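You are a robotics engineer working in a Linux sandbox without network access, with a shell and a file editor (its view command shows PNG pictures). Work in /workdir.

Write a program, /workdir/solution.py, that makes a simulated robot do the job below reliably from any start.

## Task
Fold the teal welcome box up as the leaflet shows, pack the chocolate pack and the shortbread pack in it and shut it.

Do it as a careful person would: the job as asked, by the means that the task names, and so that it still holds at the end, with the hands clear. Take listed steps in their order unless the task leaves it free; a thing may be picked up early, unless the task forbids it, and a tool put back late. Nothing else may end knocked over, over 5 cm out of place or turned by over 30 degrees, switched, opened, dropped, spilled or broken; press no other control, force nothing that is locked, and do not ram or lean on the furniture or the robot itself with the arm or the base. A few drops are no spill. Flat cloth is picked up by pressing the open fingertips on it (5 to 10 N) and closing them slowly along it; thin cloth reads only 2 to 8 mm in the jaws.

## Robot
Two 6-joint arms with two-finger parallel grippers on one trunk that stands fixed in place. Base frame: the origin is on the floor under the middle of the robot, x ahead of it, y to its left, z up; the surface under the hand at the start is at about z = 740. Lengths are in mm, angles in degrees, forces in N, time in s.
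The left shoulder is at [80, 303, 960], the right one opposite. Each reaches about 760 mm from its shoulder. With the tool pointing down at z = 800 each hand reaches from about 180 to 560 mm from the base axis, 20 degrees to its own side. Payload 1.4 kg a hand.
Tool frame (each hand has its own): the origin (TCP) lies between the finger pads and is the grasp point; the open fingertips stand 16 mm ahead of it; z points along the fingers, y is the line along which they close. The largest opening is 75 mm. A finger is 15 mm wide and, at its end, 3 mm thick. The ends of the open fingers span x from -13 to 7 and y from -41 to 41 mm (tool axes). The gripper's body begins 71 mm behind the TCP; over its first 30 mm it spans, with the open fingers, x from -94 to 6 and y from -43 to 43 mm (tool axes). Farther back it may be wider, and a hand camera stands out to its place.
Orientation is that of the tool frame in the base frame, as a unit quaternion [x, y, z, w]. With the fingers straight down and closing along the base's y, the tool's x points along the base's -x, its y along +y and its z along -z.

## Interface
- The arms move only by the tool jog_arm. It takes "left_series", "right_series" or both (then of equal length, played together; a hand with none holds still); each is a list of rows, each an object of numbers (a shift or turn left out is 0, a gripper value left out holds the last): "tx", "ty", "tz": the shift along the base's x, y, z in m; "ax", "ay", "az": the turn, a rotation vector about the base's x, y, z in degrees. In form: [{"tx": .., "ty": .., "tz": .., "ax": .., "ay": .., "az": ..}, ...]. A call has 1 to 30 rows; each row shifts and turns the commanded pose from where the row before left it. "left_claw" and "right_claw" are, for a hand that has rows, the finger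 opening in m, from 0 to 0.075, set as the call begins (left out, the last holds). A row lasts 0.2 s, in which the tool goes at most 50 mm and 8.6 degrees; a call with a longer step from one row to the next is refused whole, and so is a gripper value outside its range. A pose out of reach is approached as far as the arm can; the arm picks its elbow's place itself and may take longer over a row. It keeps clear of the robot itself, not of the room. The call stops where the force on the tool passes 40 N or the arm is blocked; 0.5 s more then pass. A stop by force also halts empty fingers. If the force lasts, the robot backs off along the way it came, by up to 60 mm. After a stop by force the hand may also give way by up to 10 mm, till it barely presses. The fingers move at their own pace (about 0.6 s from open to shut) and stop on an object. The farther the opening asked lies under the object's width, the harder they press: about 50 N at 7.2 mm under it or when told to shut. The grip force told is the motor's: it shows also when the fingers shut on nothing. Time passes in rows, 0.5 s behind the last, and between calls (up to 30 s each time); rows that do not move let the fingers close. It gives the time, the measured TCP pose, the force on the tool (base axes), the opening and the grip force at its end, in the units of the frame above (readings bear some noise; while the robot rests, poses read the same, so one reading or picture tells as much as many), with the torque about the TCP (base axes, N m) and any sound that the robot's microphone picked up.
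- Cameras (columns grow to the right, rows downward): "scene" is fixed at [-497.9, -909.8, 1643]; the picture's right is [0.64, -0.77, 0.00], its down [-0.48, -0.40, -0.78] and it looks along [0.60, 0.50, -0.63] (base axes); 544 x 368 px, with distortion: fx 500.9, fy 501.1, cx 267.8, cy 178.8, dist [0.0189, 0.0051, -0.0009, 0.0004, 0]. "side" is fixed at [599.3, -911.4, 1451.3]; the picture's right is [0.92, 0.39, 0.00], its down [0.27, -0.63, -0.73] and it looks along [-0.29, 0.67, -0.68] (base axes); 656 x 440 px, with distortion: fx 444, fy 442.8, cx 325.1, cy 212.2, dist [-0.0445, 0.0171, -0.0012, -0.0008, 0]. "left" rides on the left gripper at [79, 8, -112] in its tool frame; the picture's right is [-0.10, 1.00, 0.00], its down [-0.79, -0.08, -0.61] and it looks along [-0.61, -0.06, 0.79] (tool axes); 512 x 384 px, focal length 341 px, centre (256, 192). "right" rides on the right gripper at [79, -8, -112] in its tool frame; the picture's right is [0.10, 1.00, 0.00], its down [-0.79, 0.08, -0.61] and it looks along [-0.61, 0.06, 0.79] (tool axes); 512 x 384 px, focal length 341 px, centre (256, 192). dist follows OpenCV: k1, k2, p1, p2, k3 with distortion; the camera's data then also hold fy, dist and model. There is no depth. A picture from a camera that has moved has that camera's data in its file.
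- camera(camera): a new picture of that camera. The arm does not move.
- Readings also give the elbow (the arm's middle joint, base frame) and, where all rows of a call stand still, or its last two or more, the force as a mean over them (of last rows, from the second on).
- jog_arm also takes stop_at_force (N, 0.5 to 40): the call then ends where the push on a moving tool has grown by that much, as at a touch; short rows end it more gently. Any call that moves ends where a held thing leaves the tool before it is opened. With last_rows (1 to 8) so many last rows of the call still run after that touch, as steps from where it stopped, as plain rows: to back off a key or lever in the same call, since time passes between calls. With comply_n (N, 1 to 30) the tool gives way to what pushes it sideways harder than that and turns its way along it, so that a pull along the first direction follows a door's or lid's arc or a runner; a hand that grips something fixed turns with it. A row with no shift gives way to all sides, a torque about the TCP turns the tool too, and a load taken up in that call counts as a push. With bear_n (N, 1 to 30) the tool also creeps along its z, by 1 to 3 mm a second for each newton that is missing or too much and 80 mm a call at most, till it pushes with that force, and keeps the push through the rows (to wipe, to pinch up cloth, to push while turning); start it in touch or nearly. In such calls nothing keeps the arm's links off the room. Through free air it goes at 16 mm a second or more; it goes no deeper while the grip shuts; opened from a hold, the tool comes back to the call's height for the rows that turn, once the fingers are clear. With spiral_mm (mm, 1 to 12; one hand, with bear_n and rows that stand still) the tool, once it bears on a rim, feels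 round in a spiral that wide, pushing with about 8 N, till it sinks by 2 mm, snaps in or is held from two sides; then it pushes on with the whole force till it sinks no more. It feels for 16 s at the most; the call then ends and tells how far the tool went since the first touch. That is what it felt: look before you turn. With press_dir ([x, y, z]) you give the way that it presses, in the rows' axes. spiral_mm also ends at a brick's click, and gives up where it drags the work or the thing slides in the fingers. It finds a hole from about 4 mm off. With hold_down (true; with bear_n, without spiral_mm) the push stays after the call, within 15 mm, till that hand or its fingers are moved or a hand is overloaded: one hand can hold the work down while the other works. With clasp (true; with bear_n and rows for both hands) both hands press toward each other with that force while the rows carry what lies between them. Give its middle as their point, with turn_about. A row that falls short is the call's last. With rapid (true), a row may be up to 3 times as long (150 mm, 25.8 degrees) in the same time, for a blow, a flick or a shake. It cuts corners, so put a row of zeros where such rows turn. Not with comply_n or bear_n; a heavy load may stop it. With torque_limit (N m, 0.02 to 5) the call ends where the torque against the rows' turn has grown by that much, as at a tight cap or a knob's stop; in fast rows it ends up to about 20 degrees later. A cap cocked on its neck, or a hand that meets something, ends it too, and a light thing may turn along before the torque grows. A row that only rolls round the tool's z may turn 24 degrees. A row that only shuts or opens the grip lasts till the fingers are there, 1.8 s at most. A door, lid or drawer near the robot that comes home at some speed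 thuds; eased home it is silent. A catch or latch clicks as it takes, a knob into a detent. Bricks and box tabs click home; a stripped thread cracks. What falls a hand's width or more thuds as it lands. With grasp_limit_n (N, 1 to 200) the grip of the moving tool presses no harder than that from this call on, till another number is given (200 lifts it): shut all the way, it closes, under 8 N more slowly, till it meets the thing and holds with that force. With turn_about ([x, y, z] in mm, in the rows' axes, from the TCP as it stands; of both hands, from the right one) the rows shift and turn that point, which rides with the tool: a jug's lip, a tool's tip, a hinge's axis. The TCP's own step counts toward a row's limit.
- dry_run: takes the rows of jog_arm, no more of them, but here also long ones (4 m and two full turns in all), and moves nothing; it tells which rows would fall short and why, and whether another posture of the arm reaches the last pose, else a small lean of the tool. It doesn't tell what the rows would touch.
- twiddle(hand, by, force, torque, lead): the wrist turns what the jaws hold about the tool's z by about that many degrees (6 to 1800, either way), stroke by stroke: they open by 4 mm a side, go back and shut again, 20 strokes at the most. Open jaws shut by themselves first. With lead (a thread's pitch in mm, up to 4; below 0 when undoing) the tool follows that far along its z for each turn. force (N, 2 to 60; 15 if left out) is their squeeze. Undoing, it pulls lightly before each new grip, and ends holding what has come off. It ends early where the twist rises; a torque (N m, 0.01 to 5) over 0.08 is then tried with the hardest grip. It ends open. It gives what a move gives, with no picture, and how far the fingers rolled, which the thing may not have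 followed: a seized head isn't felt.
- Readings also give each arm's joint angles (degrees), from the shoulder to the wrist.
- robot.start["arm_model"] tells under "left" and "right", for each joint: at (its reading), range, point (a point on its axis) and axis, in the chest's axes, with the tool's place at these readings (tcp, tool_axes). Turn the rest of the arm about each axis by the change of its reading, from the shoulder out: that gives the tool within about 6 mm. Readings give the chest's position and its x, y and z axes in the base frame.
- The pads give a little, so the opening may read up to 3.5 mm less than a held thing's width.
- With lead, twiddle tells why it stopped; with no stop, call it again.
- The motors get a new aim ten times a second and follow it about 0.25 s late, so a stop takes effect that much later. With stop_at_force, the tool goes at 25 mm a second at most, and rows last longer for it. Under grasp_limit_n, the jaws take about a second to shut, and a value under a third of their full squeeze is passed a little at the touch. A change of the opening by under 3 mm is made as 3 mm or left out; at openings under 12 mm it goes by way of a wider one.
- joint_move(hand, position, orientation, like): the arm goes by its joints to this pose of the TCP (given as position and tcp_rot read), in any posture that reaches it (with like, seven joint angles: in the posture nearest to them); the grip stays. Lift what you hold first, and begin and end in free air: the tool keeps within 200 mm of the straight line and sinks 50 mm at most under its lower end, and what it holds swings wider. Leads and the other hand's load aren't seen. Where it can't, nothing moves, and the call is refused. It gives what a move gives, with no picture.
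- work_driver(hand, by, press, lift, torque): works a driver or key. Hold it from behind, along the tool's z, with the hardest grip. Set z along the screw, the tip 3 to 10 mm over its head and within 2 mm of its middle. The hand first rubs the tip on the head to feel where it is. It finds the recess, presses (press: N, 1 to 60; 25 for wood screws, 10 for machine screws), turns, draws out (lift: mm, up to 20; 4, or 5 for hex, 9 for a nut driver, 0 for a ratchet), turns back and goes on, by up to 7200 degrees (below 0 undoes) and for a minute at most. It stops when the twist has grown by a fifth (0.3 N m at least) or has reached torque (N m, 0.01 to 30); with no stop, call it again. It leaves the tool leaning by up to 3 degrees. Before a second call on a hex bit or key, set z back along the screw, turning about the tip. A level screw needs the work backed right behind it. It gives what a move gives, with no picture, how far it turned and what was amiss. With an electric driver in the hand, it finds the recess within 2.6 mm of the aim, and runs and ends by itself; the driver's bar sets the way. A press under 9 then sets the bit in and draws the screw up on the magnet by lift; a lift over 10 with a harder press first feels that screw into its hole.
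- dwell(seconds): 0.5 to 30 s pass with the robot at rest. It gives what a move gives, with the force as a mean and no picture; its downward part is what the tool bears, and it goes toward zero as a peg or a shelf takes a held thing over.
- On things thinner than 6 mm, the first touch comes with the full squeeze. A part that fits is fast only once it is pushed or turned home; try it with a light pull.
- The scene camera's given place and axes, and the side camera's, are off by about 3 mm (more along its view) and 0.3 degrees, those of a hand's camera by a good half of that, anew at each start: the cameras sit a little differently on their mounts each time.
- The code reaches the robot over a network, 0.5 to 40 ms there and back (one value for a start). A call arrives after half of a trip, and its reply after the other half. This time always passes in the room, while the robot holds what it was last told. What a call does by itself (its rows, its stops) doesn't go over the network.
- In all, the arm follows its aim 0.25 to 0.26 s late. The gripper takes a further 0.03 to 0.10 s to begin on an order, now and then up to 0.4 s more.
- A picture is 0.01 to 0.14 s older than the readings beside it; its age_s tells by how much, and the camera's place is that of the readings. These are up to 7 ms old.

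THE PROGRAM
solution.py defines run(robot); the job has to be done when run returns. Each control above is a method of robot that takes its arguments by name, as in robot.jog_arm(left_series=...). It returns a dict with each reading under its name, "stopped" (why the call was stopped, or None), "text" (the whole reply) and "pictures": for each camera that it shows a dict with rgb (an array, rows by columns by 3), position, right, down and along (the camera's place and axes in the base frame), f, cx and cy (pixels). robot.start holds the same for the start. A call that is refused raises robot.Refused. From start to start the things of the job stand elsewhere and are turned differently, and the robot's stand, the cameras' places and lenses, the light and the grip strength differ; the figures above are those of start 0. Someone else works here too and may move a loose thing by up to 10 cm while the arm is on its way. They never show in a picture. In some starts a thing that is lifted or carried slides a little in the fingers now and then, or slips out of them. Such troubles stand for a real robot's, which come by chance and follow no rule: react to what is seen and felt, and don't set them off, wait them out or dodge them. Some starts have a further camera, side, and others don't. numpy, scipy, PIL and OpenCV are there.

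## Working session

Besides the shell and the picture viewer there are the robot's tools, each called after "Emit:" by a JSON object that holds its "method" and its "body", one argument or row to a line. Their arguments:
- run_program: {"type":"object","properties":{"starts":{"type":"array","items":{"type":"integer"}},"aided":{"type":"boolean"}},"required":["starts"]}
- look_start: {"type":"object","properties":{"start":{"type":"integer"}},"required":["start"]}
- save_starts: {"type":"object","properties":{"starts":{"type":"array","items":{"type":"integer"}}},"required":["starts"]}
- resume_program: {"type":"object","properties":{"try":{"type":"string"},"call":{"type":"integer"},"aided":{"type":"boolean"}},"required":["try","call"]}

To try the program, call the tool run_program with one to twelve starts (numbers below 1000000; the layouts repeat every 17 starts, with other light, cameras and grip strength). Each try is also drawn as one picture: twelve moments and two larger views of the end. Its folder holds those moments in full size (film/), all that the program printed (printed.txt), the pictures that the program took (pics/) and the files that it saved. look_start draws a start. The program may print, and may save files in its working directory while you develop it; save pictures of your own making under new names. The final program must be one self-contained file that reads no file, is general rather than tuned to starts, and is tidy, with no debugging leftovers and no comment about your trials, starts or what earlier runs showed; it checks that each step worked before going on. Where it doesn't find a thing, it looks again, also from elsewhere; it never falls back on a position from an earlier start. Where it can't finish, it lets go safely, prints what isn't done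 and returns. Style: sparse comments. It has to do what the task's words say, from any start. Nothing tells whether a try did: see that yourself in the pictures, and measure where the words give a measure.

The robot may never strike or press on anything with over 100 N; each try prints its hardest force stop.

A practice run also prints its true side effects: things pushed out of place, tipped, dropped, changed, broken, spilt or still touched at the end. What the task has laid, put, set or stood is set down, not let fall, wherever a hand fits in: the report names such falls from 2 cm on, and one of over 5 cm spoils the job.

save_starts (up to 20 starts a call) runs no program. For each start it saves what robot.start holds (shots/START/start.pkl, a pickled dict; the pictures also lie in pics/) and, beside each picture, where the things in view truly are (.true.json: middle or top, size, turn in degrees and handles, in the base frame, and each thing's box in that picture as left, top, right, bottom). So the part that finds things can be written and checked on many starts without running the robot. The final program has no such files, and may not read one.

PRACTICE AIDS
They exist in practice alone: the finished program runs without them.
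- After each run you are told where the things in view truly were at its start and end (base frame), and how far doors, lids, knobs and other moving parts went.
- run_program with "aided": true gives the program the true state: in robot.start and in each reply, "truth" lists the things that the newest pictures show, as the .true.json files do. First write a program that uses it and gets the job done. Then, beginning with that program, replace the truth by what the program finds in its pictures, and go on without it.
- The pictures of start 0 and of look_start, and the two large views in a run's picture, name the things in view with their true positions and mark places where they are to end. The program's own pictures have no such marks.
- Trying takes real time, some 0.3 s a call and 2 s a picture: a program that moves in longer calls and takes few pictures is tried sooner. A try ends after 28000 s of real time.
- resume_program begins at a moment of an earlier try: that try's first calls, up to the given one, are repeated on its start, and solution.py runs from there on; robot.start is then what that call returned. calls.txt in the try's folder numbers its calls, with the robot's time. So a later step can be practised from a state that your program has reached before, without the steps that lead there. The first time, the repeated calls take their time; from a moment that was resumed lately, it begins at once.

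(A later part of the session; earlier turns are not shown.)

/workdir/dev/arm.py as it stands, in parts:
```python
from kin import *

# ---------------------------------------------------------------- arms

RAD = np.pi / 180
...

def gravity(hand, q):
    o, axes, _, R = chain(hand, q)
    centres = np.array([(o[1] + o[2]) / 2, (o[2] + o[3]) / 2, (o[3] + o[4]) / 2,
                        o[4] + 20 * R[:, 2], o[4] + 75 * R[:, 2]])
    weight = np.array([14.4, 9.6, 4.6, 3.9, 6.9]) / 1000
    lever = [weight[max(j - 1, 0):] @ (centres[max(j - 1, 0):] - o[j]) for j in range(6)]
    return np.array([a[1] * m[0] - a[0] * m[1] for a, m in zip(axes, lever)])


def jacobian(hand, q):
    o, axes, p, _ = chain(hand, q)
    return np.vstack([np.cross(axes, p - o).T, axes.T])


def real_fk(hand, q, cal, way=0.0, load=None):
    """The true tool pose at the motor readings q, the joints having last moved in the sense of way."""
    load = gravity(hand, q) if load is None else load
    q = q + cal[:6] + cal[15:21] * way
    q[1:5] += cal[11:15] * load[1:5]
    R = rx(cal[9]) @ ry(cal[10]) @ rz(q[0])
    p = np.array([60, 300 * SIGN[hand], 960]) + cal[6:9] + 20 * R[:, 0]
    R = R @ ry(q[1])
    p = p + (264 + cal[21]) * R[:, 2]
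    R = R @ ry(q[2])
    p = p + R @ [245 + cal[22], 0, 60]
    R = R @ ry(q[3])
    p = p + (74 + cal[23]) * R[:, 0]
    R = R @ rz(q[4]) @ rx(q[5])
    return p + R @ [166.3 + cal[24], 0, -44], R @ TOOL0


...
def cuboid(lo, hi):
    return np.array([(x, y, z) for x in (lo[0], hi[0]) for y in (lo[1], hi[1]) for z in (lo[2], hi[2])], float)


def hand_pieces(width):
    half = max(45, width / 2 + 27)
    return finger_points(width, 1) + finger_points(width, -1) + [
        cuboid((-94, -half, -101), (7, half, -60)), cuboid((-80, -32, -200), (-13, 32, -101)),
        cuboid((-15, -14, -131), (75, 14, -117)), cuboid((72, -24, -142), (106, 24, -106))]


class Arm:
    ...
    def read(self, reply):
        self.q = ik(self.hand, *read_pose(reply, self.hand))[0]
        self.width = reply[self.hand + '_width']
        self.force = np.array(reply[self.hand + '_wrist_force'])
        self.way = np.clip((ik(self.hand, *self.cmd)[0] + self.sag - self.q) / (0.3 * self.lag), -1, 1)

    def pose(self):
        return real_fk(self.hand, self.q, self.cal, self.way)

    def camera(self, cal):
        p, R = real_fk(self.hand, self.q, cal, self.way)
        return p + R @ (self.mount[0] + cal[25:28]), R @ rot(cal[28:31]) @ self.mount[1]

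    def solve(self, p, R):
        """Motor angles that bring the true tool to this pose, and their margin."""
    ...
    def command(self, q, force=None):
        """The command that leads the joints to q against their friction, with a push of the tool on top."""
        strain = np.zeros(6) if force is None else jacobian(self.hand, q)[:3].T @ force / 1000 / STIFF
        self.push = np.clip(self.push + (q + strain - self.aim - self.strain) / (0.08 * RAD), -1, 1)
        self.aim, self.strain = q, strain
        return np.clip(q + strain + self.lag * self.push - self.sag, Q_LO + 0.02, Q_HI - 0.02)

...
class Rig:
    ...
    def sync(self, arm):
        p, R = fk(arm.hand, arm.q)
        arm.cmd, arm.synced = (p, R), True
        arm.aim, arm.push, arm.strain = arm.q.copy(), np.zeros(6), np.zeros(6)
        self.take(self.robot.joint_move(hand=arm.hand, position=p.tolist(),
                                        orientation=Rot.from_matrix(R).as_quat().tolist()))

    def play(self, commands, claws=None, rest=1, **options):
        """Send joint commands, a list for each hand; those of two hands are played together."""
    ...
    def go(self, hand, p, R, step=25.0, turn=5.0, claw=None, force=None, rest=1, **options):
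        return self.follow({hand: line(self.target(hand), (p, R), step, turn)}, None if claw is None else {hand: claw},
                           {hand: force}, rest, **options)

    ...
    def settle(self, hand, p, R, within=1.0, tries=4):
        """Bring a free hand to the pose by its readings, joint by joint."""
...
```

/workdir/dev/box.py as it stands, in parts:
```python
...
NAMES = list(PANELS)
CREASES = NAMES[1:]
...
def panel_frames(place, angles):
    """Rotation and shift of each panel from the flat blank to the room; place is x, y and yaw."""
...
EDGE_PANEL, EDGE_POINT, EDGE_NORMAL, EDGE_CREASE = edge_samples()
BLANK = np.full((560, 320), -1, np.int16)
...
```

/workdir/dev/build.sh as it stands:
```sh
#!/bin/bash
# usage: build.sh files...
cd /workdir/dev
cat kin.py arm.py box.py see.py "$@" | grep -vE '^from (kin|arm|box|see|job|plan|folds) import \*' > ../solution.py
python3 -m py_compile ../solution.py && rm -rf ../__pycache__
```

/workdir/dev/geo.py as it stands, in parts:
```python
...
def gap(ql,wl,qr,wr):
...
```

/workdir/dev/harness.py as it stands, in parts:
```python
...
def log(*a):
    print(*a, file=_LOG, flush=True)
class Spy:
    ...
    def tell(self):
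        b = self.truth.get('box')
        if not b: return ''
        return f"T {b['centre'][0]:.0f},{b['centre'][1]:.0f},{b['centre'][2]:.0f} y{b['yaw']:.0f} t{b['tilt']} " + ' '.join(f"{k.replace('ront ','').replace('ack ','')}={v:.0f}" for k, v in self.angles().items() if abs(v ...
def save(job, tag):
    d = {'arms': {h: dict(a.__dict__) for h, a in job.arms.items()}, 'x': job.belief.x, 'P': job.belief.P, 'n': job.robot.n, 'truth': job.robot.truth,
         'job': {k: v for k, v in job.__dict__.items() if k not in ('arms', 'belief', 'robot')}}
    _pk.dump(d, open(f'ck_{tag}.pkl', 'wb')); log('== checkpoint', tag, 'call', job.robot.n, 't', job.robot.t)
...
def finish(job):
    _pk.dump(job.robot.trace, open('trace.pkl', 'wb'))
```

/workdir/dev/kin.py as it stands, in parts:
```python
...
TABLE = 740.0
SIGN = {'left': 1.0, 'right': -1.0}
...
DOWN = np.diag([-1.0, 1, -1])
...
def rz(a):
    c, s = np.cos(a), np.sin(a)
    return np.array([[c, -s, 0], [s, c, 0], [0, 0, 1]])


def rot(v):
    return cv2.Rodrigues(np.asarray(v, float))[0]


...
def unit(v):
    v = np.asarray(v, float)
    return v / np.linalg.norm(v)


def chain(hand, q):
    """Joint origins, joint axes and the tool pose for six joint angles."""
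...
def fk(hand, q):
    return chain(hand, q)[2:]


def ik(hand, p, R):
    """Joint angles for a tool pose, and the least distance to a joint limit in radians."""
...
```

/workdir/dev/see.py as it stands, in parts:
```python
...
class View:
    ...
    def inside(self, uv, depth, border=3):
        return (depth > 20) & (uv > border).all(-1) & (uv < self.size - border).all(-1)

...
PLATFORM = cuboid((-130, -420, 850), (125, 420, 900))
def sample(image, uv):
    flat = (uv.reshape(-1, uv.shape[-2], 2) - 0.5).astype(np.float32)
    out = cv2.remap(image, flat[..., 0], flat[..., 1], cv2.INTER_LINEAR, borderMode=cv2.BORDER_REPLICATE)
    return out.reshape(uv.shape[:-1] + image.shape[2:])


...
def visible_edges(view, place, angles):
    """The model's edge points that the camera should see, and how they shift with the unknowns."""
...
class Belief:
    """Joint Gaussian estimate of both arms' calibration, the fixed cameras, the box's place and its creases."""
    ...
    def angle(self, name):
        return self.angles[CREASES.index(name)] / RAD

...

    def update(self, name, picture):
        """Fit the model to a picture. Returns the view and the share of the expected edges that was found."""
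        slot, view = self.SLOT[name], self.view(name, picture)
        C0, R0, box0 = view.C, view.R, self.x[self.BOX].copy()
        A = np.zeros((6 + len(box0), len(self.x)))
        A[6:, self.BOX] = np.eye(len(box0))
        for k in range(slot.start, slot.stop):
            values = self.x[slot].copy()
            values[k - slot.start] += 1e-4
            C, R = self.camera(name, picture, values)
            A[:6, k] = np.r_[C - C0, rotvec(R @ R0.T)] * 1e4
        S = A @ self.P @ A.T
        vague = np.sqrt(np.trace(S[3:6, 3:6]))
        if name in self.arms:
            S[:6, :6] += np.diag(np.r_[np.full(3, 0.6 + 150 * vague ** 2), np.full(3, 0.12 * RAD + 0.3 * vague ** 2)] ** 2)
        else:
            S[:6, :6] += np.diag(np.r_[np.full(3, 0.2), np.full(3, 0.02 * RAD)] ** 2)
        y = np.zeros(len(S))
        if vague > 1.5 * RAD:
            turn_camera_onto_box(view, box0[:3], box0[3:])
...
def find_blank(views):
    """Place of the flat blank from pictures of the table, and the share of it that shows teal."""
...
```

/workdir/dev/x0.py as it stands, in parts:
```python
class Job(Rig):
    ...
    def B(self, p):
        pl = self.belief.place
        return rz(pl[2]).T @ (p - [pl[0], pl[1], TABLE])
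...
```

View /workdir/runs/005_start10/film.png

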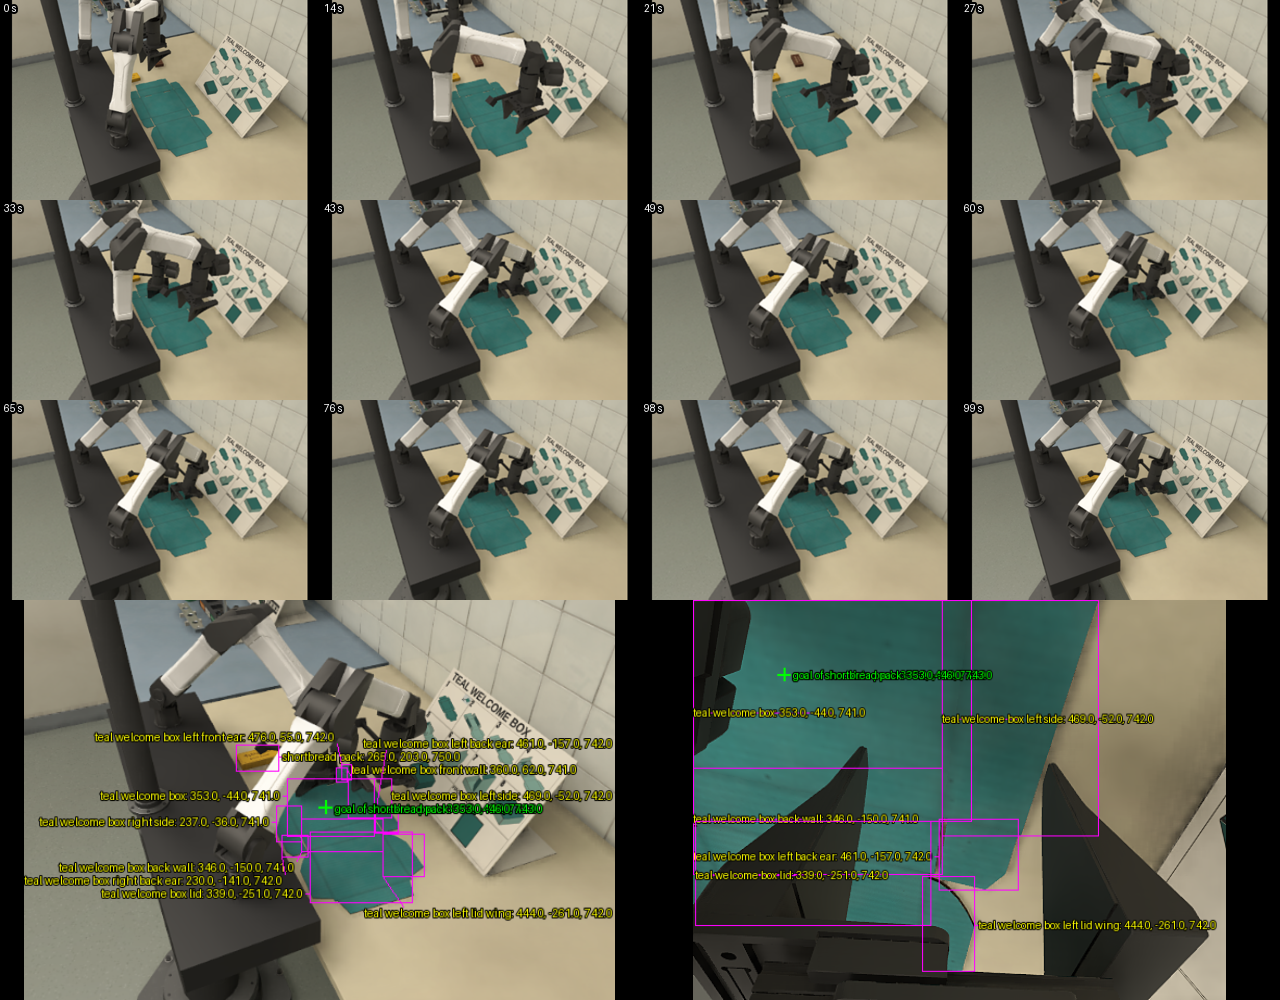

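```bash
cd /workdir/dev && cat > plan.py <<'EOF'
from see import *
from functools import lru_cache
from scipy.spatial import ConvexHull, cKDTree

# ---------------------------------------------------------------- room to move

UP = np.array([0, 0, 1.0])


def surface(corners, step):
    points = [corners]
    for a, b, c in corners[ConvexHull(corners).simplices]:
        n = int(max(np.linalg.norm(b - a), np.linalg.norm(c - a), np.linalg.norm(c - b)) / step) + 1
        i, j = np.indices((n + 1, n + 1)).reshape(2, -1)
        points.append(a + (np.outer(i, b - a) + np.outer(j, c - a))[i + j <= n] / n)
    points = np.vstack(points)
    return points[np.unique(np.round(points / step), axis=0, return_index=True)[1]]


@lru_cache(None)
def hand_cloud(width):
    return np.vstack([surface(piece, 6 if k in (0, 4) else 14) for k, piece in enumerate(hand_pieces(width))])


def arm_spine(hand, q):
    """Points along the links, which are about 42 mm in radius."""
    o, axes, _, _ = chain(hand, q)
    t = np.linspace(0, 1, 6)[:, None]
    return np.vstack([a + (b - a) * t for a, b in ((o[1], o[2]), (o[2], o[3]), (o[3], o[4]))])


PANEL_CLOUDS = []
for _k in range(len(NAMES)):
    _cells = np.argwhere(BLANK[::5, ::5] == _k)[:, ::-1] * 5.0 - [160, 210]
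    PANEL_CLOUDS.append(np.vstack([np.c_[_cells, np.zeros(len(_cells))], EDGE_POINT[EDGE_PANEL == _k]]))


def box_cloud(place, angles):
    return np.vstack([c @ R.T + t for c, R, t in zip(PANEL_CLOUDS, *panel_frames(place, angles))])


def box_distance(points, corners):
    return np.linalg.norm(np.maximum(np.maximum(corners.min(0) - points, points - corners.max(0)), 0), axis=1).min()


MAST = cuboid((-60, -50, 0), (45, 50, 1500))


class Space:
    """What one hand has to keep clear of."""

    def __init__(self, hand, arms, things, fixtures):
        self.arm = arms[hand]
        other = arms['left' if hand == 'right' else 'right']
        p, R = other.pose()
        self.other_hand = cKDTree(hand_cloud(round(other.width)) @ R.T + p)
        self.other_arm = cKDTree(arm_spine(other.hand, other.q))
        self.things, self.fixtures = cKDTree(things), cKDTree(fixtures)

    def gaps(self, q, width):
        """Distances to the work and the table, and to the robot and the furniture."""
        p, R = real_fk(self.arm.hand, q, self.arm.cal)
        cloud, spine = hand_cloud(round(width)) @ R.T + p, arm_spine(self.arm.hand, q)

        def near(tree, points, bound=70):
            return min(tree.query(points, distance_upper_bound=bound)[0].min(), bound)
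        work = min(near(self.things, cloud), cloud[:, 2].min() - TABLE)
        rest = min(near(self.other_hand, cloud), near(self.other_arm, cloud, 112) - 42, near(self.other_hand, spine, 112) - 42,
                   near(self.other_arm, spine, 154) - 84, near(self.fixtures, cloud), near(self.fixtures, spine, 112) - 42,
                   box_distance(cloud, PLATFORM), box_distance(cloud, MAST), box_distance(spine, MAST) - 42)
        return work, rest


def joint_line(hand, a, b, step=40.0, turn=7.0):
    reach = np.linalg.norm(jacobian(hand, (a + b) / 2) @ (b - a) * [1, 1, 1, 0, 0, 0])
    n = int(np.ceil(max(reach / step, np.abs(b - a).max() / RAD / turn, 1)))
    return [a + (b - a) * (k + 1) / n for k in range(n)]


def frame(z, y):
    """Tool axes with the fingers along z and closing as nearly along y as can be."""
    z = unit(z)
    y = unit(y - z * (z @ y))
    return np.c_[np.cross(y, z), y, z]


def heading(degrees):
    return np.array([np.cos(degrees * RAD), np.sin(degrees * RAD), 0])


def leaning(toward, lean, spin):
    """Tool axes: fingers down with the camera on the side spin, then tipped by lean so that they point toward a heading."""
    return rot(np.cross(heading(toward), UP) * lean * RAD) @ rz((spin - 180) * RAD) @ DOWN
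EOF
cat > job.py <<'EOF'
from plan import *


class Trouble(Exception):
    pass


class Cell(Rig):
    """The robot with what it knows of the table."""

    def __init__(self, robot):
        super().__init__(robot)
        self.belief = Belief(self.arms)
        self.fixtures = np.array([[2000.0, 0, 0]])
        self.packs = {}
        self.random = np.random.default_rng(0)

    def spot(self, x, y, z=0.0):
        """A point of the box's frame (z over the table) in the room."""
        place = self.belief.place
        return rz(place[2]) @ [x, y, z] + [place[0], place[1], TABLE]

    def way(self, x, y, z=0.0):
        return rz(self.belief.place[2]) @ [x, y, z]

    def in_box(self, p):
        return (p - self.spot(0, 0)) @ rz(self.belief.place[2])

    def space(self, hand):
        things = [box_cloud(self.belief.place, self.belief.angles)] + [pack.cloud() for pack in self.packs.values()]
        return Space(hand, self.arms, np.vstack(things), self.fixtures)

    def route(self, hand, goal, width, space=None, room=25.0):
        """Joint rows from here to the goal angles that keep clear of everything, or None."""
        arm, space = self.arms[hand], space or self.space(hand)
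        start = arm.aim if arm.synced else arm.q
        width = max(width, arm.width)
        ends = [np.array(space.gaps(q, width)) for q in (start, goal)]

        def raised(q, by):
            p, R = fk(hand, q)
            inward = unit([60 - p[0], 300 * SIGN[hand] - p[1], 0])
            for lean, back in ((0, 0), (10, 0), (20, 0), (20, 40), (30, 80)):
                up, margin = ik(hand, p + by * UP + back * inward, rot(np.cross(UP, inward) * lean * RAD) @ R)
                if margin > 0.05:
                    return up
            return q

        def clear(rows):
            tips = np.array([fk(hand, q)[0] for q in [start] + rows])
            gone = np.r_[0, np.cumsum(np.linalg.norm(np.diff(tips, axis=0), axis=1))][1:]
            for q, s in zip(rows, gone):
                need = np.minimum(room, np.minimum(ends[0] + 0.25 * s, ends[1] + 0.25 * (gone[-1] - s)) - 3)
                if (np.array(space.gaps(q, width)) < need).any():
                    return False
            return True
        home = ik(hand, *HOME[hand])[0]
        for first, last, via in ((0, 0, []), (0, 60, []), (60, 0, []), (60, 60, []), (120, 120, []), (200, 200, []),
                                 (60, 60, [home]), (140, 140, [home]), (220, 220, [home])):
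            stops = [start] + ([raised(start, first)] if first else []) + via + ([raised(goal, last)] if last else []) + [goal]
            if clear([q for a, b in zip(stops, stops[1:]) for q in joint_line(hand, a, b, 20, 5)]):
                return [q for a, b in zip(stops, stops[1:]) for q in joint_line(hand, a, b)]
        return None

    def travel(self, hand, p, R, width=None, room=25.0):
        arm = self.arms[hand]
        if not arm.synced:
            self.sync(arm)
        goal, margin = arm.solve(p, R)
        rows = self.route(hand, goal, arm.width if width is None else width, room=room) if margin > 0.02 else None
        if rows is None:
            raise Trouble(f'the {hand} hand has no free way to {np.round(p)}')
        self.run_rows(hand, rows, width)

    def run_rows(self, hand, rows, width=None):
        arm = self.arms[hand]
        rows = rows[:-1] + [rows[-1] + 0.3 * (([arm.aim] + rows)[-2] - rows[-1]), rows[-1]]
        return self.play({hand: [arm.command(q) for q in rows]}, None if width is None else {hand: width}, rest=1)

    def picture(self, name):
        return self.robot.camera(camera=name)['pictures'][name]

    def look(self, name):
        return self.belief.update(name, self.picture(name))[1]

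    def worth(self, hand, q, blank):
        """How much a picture from these joint angles would tell."""
        belief, arm = self.belief, self.arms[hand]
        kept, arm.q = arm.q, q
        view = belief.view(hand, blank)
        A = belief.sensitivity(hand, blank)
        arm.q = kept
        uv, n, outer, J, _ = visible_edges(view, belief.place, belief.angles)
        if len(uv) < 10:
            return 0.0
        J = J[outer & (sample(view.hidden, uv[:, None])[:, 0] == 0) & view.inside(uv, 100, 15)]
        H = J.T @ J
        noise = np.diag(np.r_[np.full(3, 0.6), np.full(3, 0.12 * RAD), np.zeros(len(H) - 6)] ** 2)
        H = H @ np.linalg.inv(np.eye(len(H)) + noise @ H)
        return np.linalg.slogdet(np.eye(len(H)) + A @ belief.P @ A.T @ H)[1] * min(1, len(J) / 60)

    def survey(self, hand, at=None, spread=110.0, tries=24):
        """Take the hand's camera where it learns most about the box, and look."""
        arm, space = self.arms[hand], self.space(hand)
        if not arm.synced:
            self.sync(arm)
        blank = dict(rgb=np.zeros((384, 512, 3), np.uint8), f=340.6, cx=256, cy=192)
        unsure = np.sqrt(np.trace(self.belief.P[self.belief.SLOT[hand], self.belief.SLOT[hand]][3:6, 3:6])) > 4 * RAD
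        centre = self.spot(0, 30) if at is None else at
        options = []
        for _ in range(600):
            aim = centre + np.r_[self.random.uniform(-spread, spread, 2), 0]
            ahead = np.degrees(np.arctan2(aim[1] - 300 * SIGN[hand], aim[0] - 60))
            R = leaning(ahead + self.random.uniform(-90, 90), self.random.uniform(-10, 40), ahead + 180 + self.random.uniform(-95, 95))
            sight = R @ unit([-0.42, 0, 0.9])
            p = aim - sight * self.random.uniform(210, 360) - R @ arm.mount[0]
            q, margin = ik(hand, p, R)
            if margin > 0.15 and sight[2] < -0.5 and min(space.gaps(q, 75)) > (60 if unsure else 35):
                options.append((self.worth(hand, q, blank) - 0.7 * np.abs(q - arm.q).max(), len(options), q))
                if len(options) == tries:
                    break
        for _, _, q in sorted(options, reverse=True)[:6]:
            rows = self.route(hand, q, 75, space, 45 if unsure else 25)
            if rows:
                self.run_rows(hand, rows, 75)
                return self.look(hand)
        return 0.0

    def park(self, hand):
        self.travel(hand, *HOME[hand])


HOME = {h: (np.array([290, 400 * s, 990.0]), leaning(20 * s, 15, 180 + 20 * s)) for h, s in SIGN.items()}
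EOF
python3 - <<'EOF'
s=open('see.py').read()
old=s[s.index("        C0, R0, box0 = view.C, view.R, self.x[self.BOX].copy()"):s.index("        S = A @ self.P @ A.T")]
s=s.replace(old,"""        C0, R0, box0 = view.C, view.R, self.x[self.BOX].copy()
        A = self.sensitivity(name, picture)
""")
s=s.replace('''    def update(self, name, picture):
        """Fit the model to a picture. Returns the view and the share of the expected edges that was found."""
        slot, view = self.SLOT[name], self.view(name, picture)''','''    def sensitivity(self, name, picture):
        """How the camera's pose, the box's place and the creases follow from the state."""
        slot = self.SLOT[name]
        C0, R0 = self.camera(name, picture, self.x[slot])
        A = np.zeros((9 + len(CREASES), len(self.x)))
        A[6:, self.BOX] = np.eye(3 + len(CREASES))
        for k in range(slot.start, slot.stop):
            values = self.x[slot].copy()
            values[k - slot.start] += 1e-4
            C, R = self.camera(name, picture, values)
            D = R @ R0.T
            A[:6, k] = np.r_[C - C0, D[2, 1], D[0, 2], D[1, 0]] * 1e4
        return A

    def update(self, name, picture):
        """Fit the model to a picture. Returns the view and the share of the expected edges that was found."""
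        view = self.view(name, picture)''')
open('see.py','w').write(s)
s=open('arm.py').read()
s=s.replace('''def gravity(hand, q):
    o, axes''','''def gravity(hand, q):
    return joint_loads(hand, tuple(q))


@lru_cache(8)
def joint_loads(hand, q):
    o, axes''').replace("from kin import *\n","from kin import *\nfrom functools import lru_cache\n").replace(", way=0.0, load=None):",", way=0.0):").replace("load = gravity(hand, q) if load is None else load","load = gravity(hand, q)")
open('arm.py','w').write(s)
s=open('harness.py').read()
s+='''
_look = Cell.look
def _logged_look(self, name):
    pic = self.picture(name)
    _pk.dump((name, pic, {h: dict(a.__dict__) for h, a in self.arms.items()}, self.belief.x.copy(), self.belief.P.copy(), dict(self.robot.truth)), open(f'v{self.robot.n:03d}.pkl', 'wb'))
    v, share = self.belief.update(name, pic)
    log('look', self.robot.n, name, round(share, 2), self.belief.place[:2], round(self.belief.place[2] / RAD, 1), ' '.join(f"{k.replace('ront ','').replace('ack ','')}={self.belief.angle(k):.0f}" for k in CREASES if abs(self.belief.angle(k)) > .9), '|', self.robot.tell())
    return share
Cell.look = _logged_look
def snap(self, name):
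    pic = self.picture(name)
    _pk.dump((name, pic, {h: dict(a.__dict__) for h, a in self.arms.items()}, self.belief.x.copy(), self.belief.P.copy(), dict(self.robot.truth)), open(f'v{self.robot.n:03d}.pkl', 'wb'))
Cell.snap = snap
'''
open('harness.py','w').write(s)
EOF
sed -i 's/cat kin.py arm.py box.py see.py/cat kin.py arm.py box.py see.py plan.py job.py/' build.sh
cat > o1.py <<'EOF'
from job import *
import geo
# offline: holder and lifter for the far side with the box at start 10
pl=np.array([354,-43,177*RAD])
W=lambda x,y,z: rz(pl[2])@[x,y,z]+[pl[0],pl[1],TABLE]
out=rz(pl[2])@[-1,0,0]
for lean in (25,35,45):
  Rh=leaning(-60,lean,120); ph=W(40,-60,2.7)-Rh@[0,0,16]; ql,ml=ik('left',ph,Rh)
  for along in (0,15,30):
    R=frame(-UP-.18*out+np.tan(along*RAD)*np.array([0,1,0]),-out)
    res=[]
    for r,z in ((53,0),(35,35),(-38,30)):
        p=W(-91.5-r,50,z)-R@[0,-37.5,16]; q,m=ik('right',p,R); res.append((round(m,2),geo.gap(ql,0,q,75)[0]))
    print(lean,round(ml,2),along,res,np.degrees(q))
EOF
python3 o1.py
```

```text
25 0.89 0 [(np.float64(0.22), (34, 'body', 'f+')), (np.float64(0.29), (16, 'body', 'f+')), (np.float64(0.54), (1, 'f-', 'f+'))] [ 36.   45.7  -4.8  57.1   6.4 -51.5]
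25 0.89 15 [(np.float64(0.53), (39, 'body', 'f+')), (np.float64(0.51), (39, 'body', 'f+')), (np.float64(0.75), (4, 'body', 'f+'))] [ 30.2  37.9   7.8  45.2  18.3 -58.3]
25 0.89 30 [(np.float64(0.73), (64, 'body', 'f+')), (np.float64(0.7), (68, 'body', 'f+')), (np.float64(0.93), (30, 'body', 'f+'))] [ 23.9  33.1  18.3  34.4  31.3 -64.7]
35 0.7 0 [(np.float64(0.22), (48, 'body', 'f+')), (np.float64(0.29), (27, 'body', 'f+')), (np.float64(0.54), (0, 'f+', 'f+'))] [ 36.   45.7  -4.8  57.1   6.4 -51.5]
35 0.7 15 [(np.float64(0.53), (58, 'body', 'f+')), (np.float64(0.51), (54, 'body', 'f+')), (np.float64(0.75), (19, 'body', 'f+'))] [ 30.2  37.9   7.8  45.2  18.3 -58.3]
35 0.7 30 [(np.float64(0.73), (82, 'body', 'f+')), (np.float64(0.7), (83, 'f+', 'f+')), (np.float64(0.93), (47, 'body', 'f+'))] [ 23.9  33.1  18.3  34.4  31.3 -64.7]
45 0.53 0 [(np.float64(0.22), (65, 'body', 'body')), (np.float64(0.29), (46, 'body', 'f+')), (np.float64(0.54), (3, 'f-', 'f+'))] [ 36.   45.7  -4.8  57.1   6.4 -51.5]
45 0.53 15 [(np.float64(0.53), (78, 'body', 'f+')), (np.float64(0.51), (71, 'body', 'f+')), (np.float64(0.75), (33, 'f-', 'f+'))] [ 30.2  37.9   7.8  45.2  18.3 -58.3]
45 0.53 30 [(np.float64(0.73), (102, 'f+', 'f+')), (np.float64(0.7), (99, 'f+', 'f+')), (np.float64(0.93), (62, 'body', 'f+'))] [ 23.9  33.1  18.3  34.4  31.3 -64.7]
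```

```bash
cd /workdir/dev && cat > x1.py <<'EOF'
def tipoff(R, side, w):
    ys = [side * w / 2] if side else [-3, 3]
    c = np.array([(x, y, 16) for x in (-5, 6) for y in ys]) @ R.T
    return c[c[:, 2].argmin()]
def run(robot):
    robot = Spy(robot); J = Cell(robot); robot.job = J; B = J.belief
    J.fixtures = np.array([(555 + .72 * z, y, 740 + z) for y in range(-400, 40, 15) for z in range(0, 270, 10)])
    pic = robot.start['pictures']['scene']
    B.place[:] = find_blank([B.view('scene', pic)])[0]; B.update('scene', pic)
    J.park('right')
    for h in ('left', 'right'):
        for k in range(6): J.survey(h)
        J.park(h)
    J.look('scene')
    save(J, 'cal')
    L, Rr = J.arms['left'], J.arms['right']
    R = leaning(-60, 35, 120); o = tipoff(R, 0, 0); p = J.spot(40, -60, 2.7) - o
    J.travel('left', p + [0, 0, 30], R, 0); log('settle', J.settle('left', p + [0, 0, 30], R))
    J.go('left', p + [0, 0, 5], R, 10); log(J.in_box(L.pose()[0] + o), L.force)
    for f in (3, 6):
        J.go('left', p, R, 10, force=unit(R[:, 2] - UP) * f); log('hold', f, J.in_box(L.pose()[0] + L.pose()[1] @ R.T @ o), L.force)
    out = J.way(-1, 0); up = UP
    R = frame(-UP - .18 * out + np.tan(30 * RAD) * np.array([0, 1, 0]), -out); o = tipoff(R, -1, 75)
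    def pose(r, z): return J.spot(-91.5 - r, 50, z) - o, R
    def tip(): p, R2 = Rr.pose(); return J.in_box(p + R2 @ R.T @ o)
    J.travel('right', *pose(53, 30), 75); J.look('right'); J.go('right', *pose(53, 6), 10); log(tip()); log('settle', J.settle('right', *pose(53, 6), .7), tip())
    J.go('right', *pose(53, 0), 3, force=-2 * up); log('down', tip(), Rr.force)
    save(J, 'down'); J.snap('right'); J.snap('side')
    J.go('right', *pose(49, 0), 3, force=-1 * up - 2.5 * out); log('in', tip(), Rr.force, robot.tell())
    for a in (3, 8, 15, 25, 35, 45, 55, 65):
        c, s = np.cos(a * RAD), np.sin(a * RAD)
        J.go('right', *pose(49 * c, 49 * s), 5, force=-2.5 * (c * out + s * up) * (1 if a < 50 else .3)); log(a, tip(), Rr.force, robot.tell())
        if a in (15, 45): J.snap('right'); J.snap('side')
    for r in (0, -10, -20, -30, -38):
        J.go('right', *pose(r, 30), 6); log('push', r, tip(), Rr.force, robot.tell())
        J.go('right', *pose(42, 30), 10); log('  back', tip(), robot.tell())
    robot.dwell(seconds=20); log(robot.tell())
    J.go('right', *pose(42, 100), 20); J.snap('right'); J.snap('side'); J.snap('scene'); log(robot.tell())
    save(J, 'end'); finish(J)
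EOF
./build.sh harness.py x1.py
```

```text
(no output)
```

Emit:
{"method": "run_program", "body": {
  "starts": [10],
  "aided": true
}}

```text
start 10: the program ran to its end; ended at 143 s after 74 calls; force stops 0; side effects: gift is still touched; picture: runs/006_start10/film.png
truly, at the start (base frame, mm): teal welcome box middle [354.0, -43.0, 741.0], turned 177.0 degrees; chocolate pack middle [479.0, 314.0, 749.0], turned 81.0 degrees; teal welcome box inside top [354.0, -45.0, 743.0], turned 177.0 degrees; shortbread pack middle [265.0, 203.0, 750.0], turned 0.0 degrees; teal welcome box right side middle [238.0, -37.0, 741.0], turned to 0.0 degrees (shut 90.0, open 0.0); teal welcome box inner wall middle [363.0, 118.0, 741.0], turned to 0.0 degrees (shut 90.0, open 0.0); teal welcome box right front ear middle [244.0, 70.0, 741.0], turned to -0.0 degrees (shut 90.0, open 0.0); teal welcome box wall top middle [362.0, 91.0, 741.0], turned to -0.0 degrees (shut 90.0, open 0.0); teal welcome box right back ear middle [232.0, -142.0, 741.0], turned to 0.0 degrees (shut 90.0, open 0.0); teal welcome box front wall middle [360.0, 63.0, 741.0], turned to -0.0 degrees (shut 90.0, open 0.0); teal welcome box back wall middle [348.0, -150.0, 741.0], turned to -0.0 degrees (shut 90.0, open 0.0); teal welcome box left side middle [470.0, -50.0, 741.0], turned to 0.0 degrees (shut 90.0, open 0.0); teal welcome box right lid wing middle [237.0, -248.0, 741.0], turned to 0.0 degrees (shut 90.0, open 0.0); teal welcome box left front ear middle [476.0, 57.0, 741.0], turned to -0.0 degrees (shut 90.0, open 0.0); teal welcome box left back ear middle [464.0, -155.0, 741.0], turned to 0.0 degrees (shut 90.0, open 0.0); teal welcome box lid middle [342.0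, -250.0, 741.0], turned to 0.0 degrees (shut 90.0, open 0.0)
truly, at the end (base frame, mm): teal welcome box middle [350.0, -47.0, 741.0], turned 174.0 degrees; chocolate pack middle [479.0, 314.0, 749.0], turned 81.0 degrees; teal welcome box inside top [350.0, -48.0, 743.0], turned 174.0 degrees; shortbread pack middle [265.0, 203.0, 750.0], turned 0.0 degrees; teal welcome box front wall middle [361.0, 59.0, 742.0], turned to 0.0 degrees (shut 90.0, open 0.0); teal welcome box wall top middle [363.0, 87.0, 742.0], turned to -0.0 degrees (shut 90.0, open 0.0); teal welcome box right front ear middle [245.0, 72.0, 742.0], turned to 0.0 degrees (shut 90.0, open 0.0); teal welcome box right side middle [235.0, -35.0, 741.0], turned to 0.0 degrees (shut 90.0, open 0.0); teal welcome box inner wall middle [366.0, 114.0, 742.0], turned to -0.0 degrees (shut 90.0, open 0.0); teal welcome box left side middle [466.0, -58.0, 742.0], turned to 1.0 degrees (shut 90.0, open 0.0); teal welcome box left back ear middle [455.0, -163.0, 742.0], turned to -0.0 degrees (shut 90.0, open 0.0); teal welcome box left front ear middle [476.0, 49.0, 742.0], turned to -0.0 degrees (shut 90.0, open 0.0); teal welcome box back wall middle [340.0, -152.0, 741.0], turned to 0.0 degrees (shut 90.0, open 0.0); teal welcome box right back ear middle [224.0, -140.0, 742.0], turned to 0.0 degrees (shut 90.0, open 0.0); teal welcome box left lid wing middle [435.0, -267.0, 742.0], turned to 0.0 degrees (shut 90.0, open 0.0); leaflet middle [665.0, -184.0, 873.0], turned -92.0 degrees
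truly, parts that move: teal welcome box right side turns from 90 (shut) to 0 (open) degrees: 0 at the start, 0 to 0 on the way, 0 at the end; teal welcome box inner wall turns from 90 (shut) to 0 (open) degrees: 0 at the start, 0 to 0 on the way, -0 at the end; teal welcome box right front ear turns from 90 (shut) to 0 (open) degrees: -0 at the start, -0 to -0 on the way, 0 at the end; teal welcome box wall top turns from 90 (shut) to 0 (open) degrees: -0 at the start, -0 to -0 on the way, -0 at the end; teal welcome box right back ear turns from 90 (shut) to 0 (open) degrees: 0 at the start, 0 to 0 on the way, 0 at the end; teal welcome box front wall turns from 90 (shut) to 0 (open) degrees: -0 at the start, -0 to -0 on the way, 0 at the end; teal welcome box back wall turns from 90 (shut) to 0 (open) degrees: -0 at the start, -0 to -0 on the way, 0 at the end; teal welcome box left side turns from 90 (shut) to 0 (open) degrees: 0 at the start, 0 to 2.5 on the way, 1 at the end
```

```bash
cd /workdir/runs; cat $(ls -d * | tail -1)/log.txt
```

```text
look 3 left 1.0 [354.7 -39.2] 176.8  | T 354,-43,741 y177 t0 
look 5 left 0.99 [352.6 -39.4] 176.9  | T 354,-43,741 y177 t0 
look 7 left 1.1 [351.5 -39.4] 177.0  | T 354,-43,741 y177 t0 
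look 9 left 1.01 [351.6 -39.5] 177.0  | T 354,-43,741 y177 t0 
look 11 left 1.0 [351.4 -39.6] 177.0  | T 354,-43,741 y177 t0 
look 13 left 0.98 [351.4 -39.7] 177.0  | T 354,-43,741 y177 t0 
look 16 right 1.0 [351.4 -39.9] 177.0  | T 354,-43,741 y177 t0 
look 18 right 1.0 [351.1 -40. ] 177.0  | T 354,-43,741 y177 t0 
look 20 right 1.0 [351.2 -40.1] 177.0  | T 354,-43,741 y177 t0 
look 22 right 0.99 [351.2 -40.1] 177.0  | T 354,-43,741 y177 t0 
look 24 right 1.0 [351.1 -40.1] 177.0  | T 354,-43,741 y177 t0 
look 26 right 1.0 [351.1 -40.1] 177.0  | T 354,-43,741 y177 t0 
look 28 scene 1.0 [351.4 -39.9] 177.0  | T 354,-43,741 y177 t0 
== checkpoint cal call 28 t 63.8
settle 1.3781897849629237
[ 39.1 -58.4   8.4] [-2.1 -1.   5. ]
hold 3 [ 41.3 -59.7   1.4] [-1.1  0.  10.7]
hold 6 [ 42.  -58.5   1.3] [-1.6  1.1 10.7]
look 38 right 0.97 [351.4 -39.9] 177.0  | T 354,-43,741 y177 t0 
[-149.6   50.5    9.2]
settle 5.716016438737214 [-148.5   48.5   10.1]
down [-144.    51.3   -0.4] [1.7 0.  6.5]
== checkpoint down call 44 t 86.3
in [-143.1   51.2   -0.2] [10.8  0.4 -1.1] T 354,-44,741 y177 t0 
3 [-139.8   50.7    0.5] [ 4.6 -0.5 -3.6] T 354,-44,741 y177 t0 
8 [-139.8   50.7    1. ] [ 7.8  0.8 -5.9] T 354,-44,741 y177 t0 
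15 [-135.6   56.6    2.8] [ 6.  -0.1 -4.2] T 351,-45,741 y175 t0 side-=2
25 [-123.3   60.     8.2] [ 9.8  2.  -3.1] T 350,-46,741 y174 t0 side-=1
35 [-117.5   59.7   16.8] [10.3  1.  -3.6] T 350,-46,741 y174 t0 side-=1
45 [-113.1   60.    21.5] [10.6  1.3 -2.7] T 350,-46,741 y174 t0 side-=1
55 [-120.5   55.7   35. ] [10.9  1.5 -1.9] T 350,-46,741 y174 t0 side-=1
65 [-114.    55.    37.5] [11.1  1.2 -3.2] T 350,-46,741 y174 t0 side-=1
push 0 [-94.7  54.4  27.6] [ 8.6  0.1 -3.4] T 350,-46,741 y174 t0 side-=1
  back [-134.6   48.9   30.5] T 350,-46,741 y174 t0 side-=1
push -10 [-84.9  49.8  29.1] [ 9.9  0.  -3.3] T 350,-46,741 y174 t0 side-=1
  back [-136.3   48.4   30.4] T 350,-46,741 y174 t0 side-=1
push -20 [-73.8  49.   29.1] [ 8.1  1.4 -2.8] T 350,-46,741 y174 t0 side-=1
  back [-136.7   49.4   30.4] T 350,-46,741 y174 t0 side-=1
push -30 [-64.   50.1  30.5] [ 9.8  1.2 -2.2] T 350,-46,741 y174 t0 side-=1
  back [-134.8   48.4   32.1] T 350,-46,741 y174 t0 side-=1
push -38 [-57.2  48.2  29.9] [ 8.3  1.  -2.6] T 350,-46,741 y174 t0 side-=1
  back [-135.4   48.4   31.3] T 350,-47,741 y174 t0 side-=1
T 350,-47,741 y174 t0 side-=1
T 350,-47,741 y174 t0 side-=1
== checkpoint end call 74 t 142.9
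```

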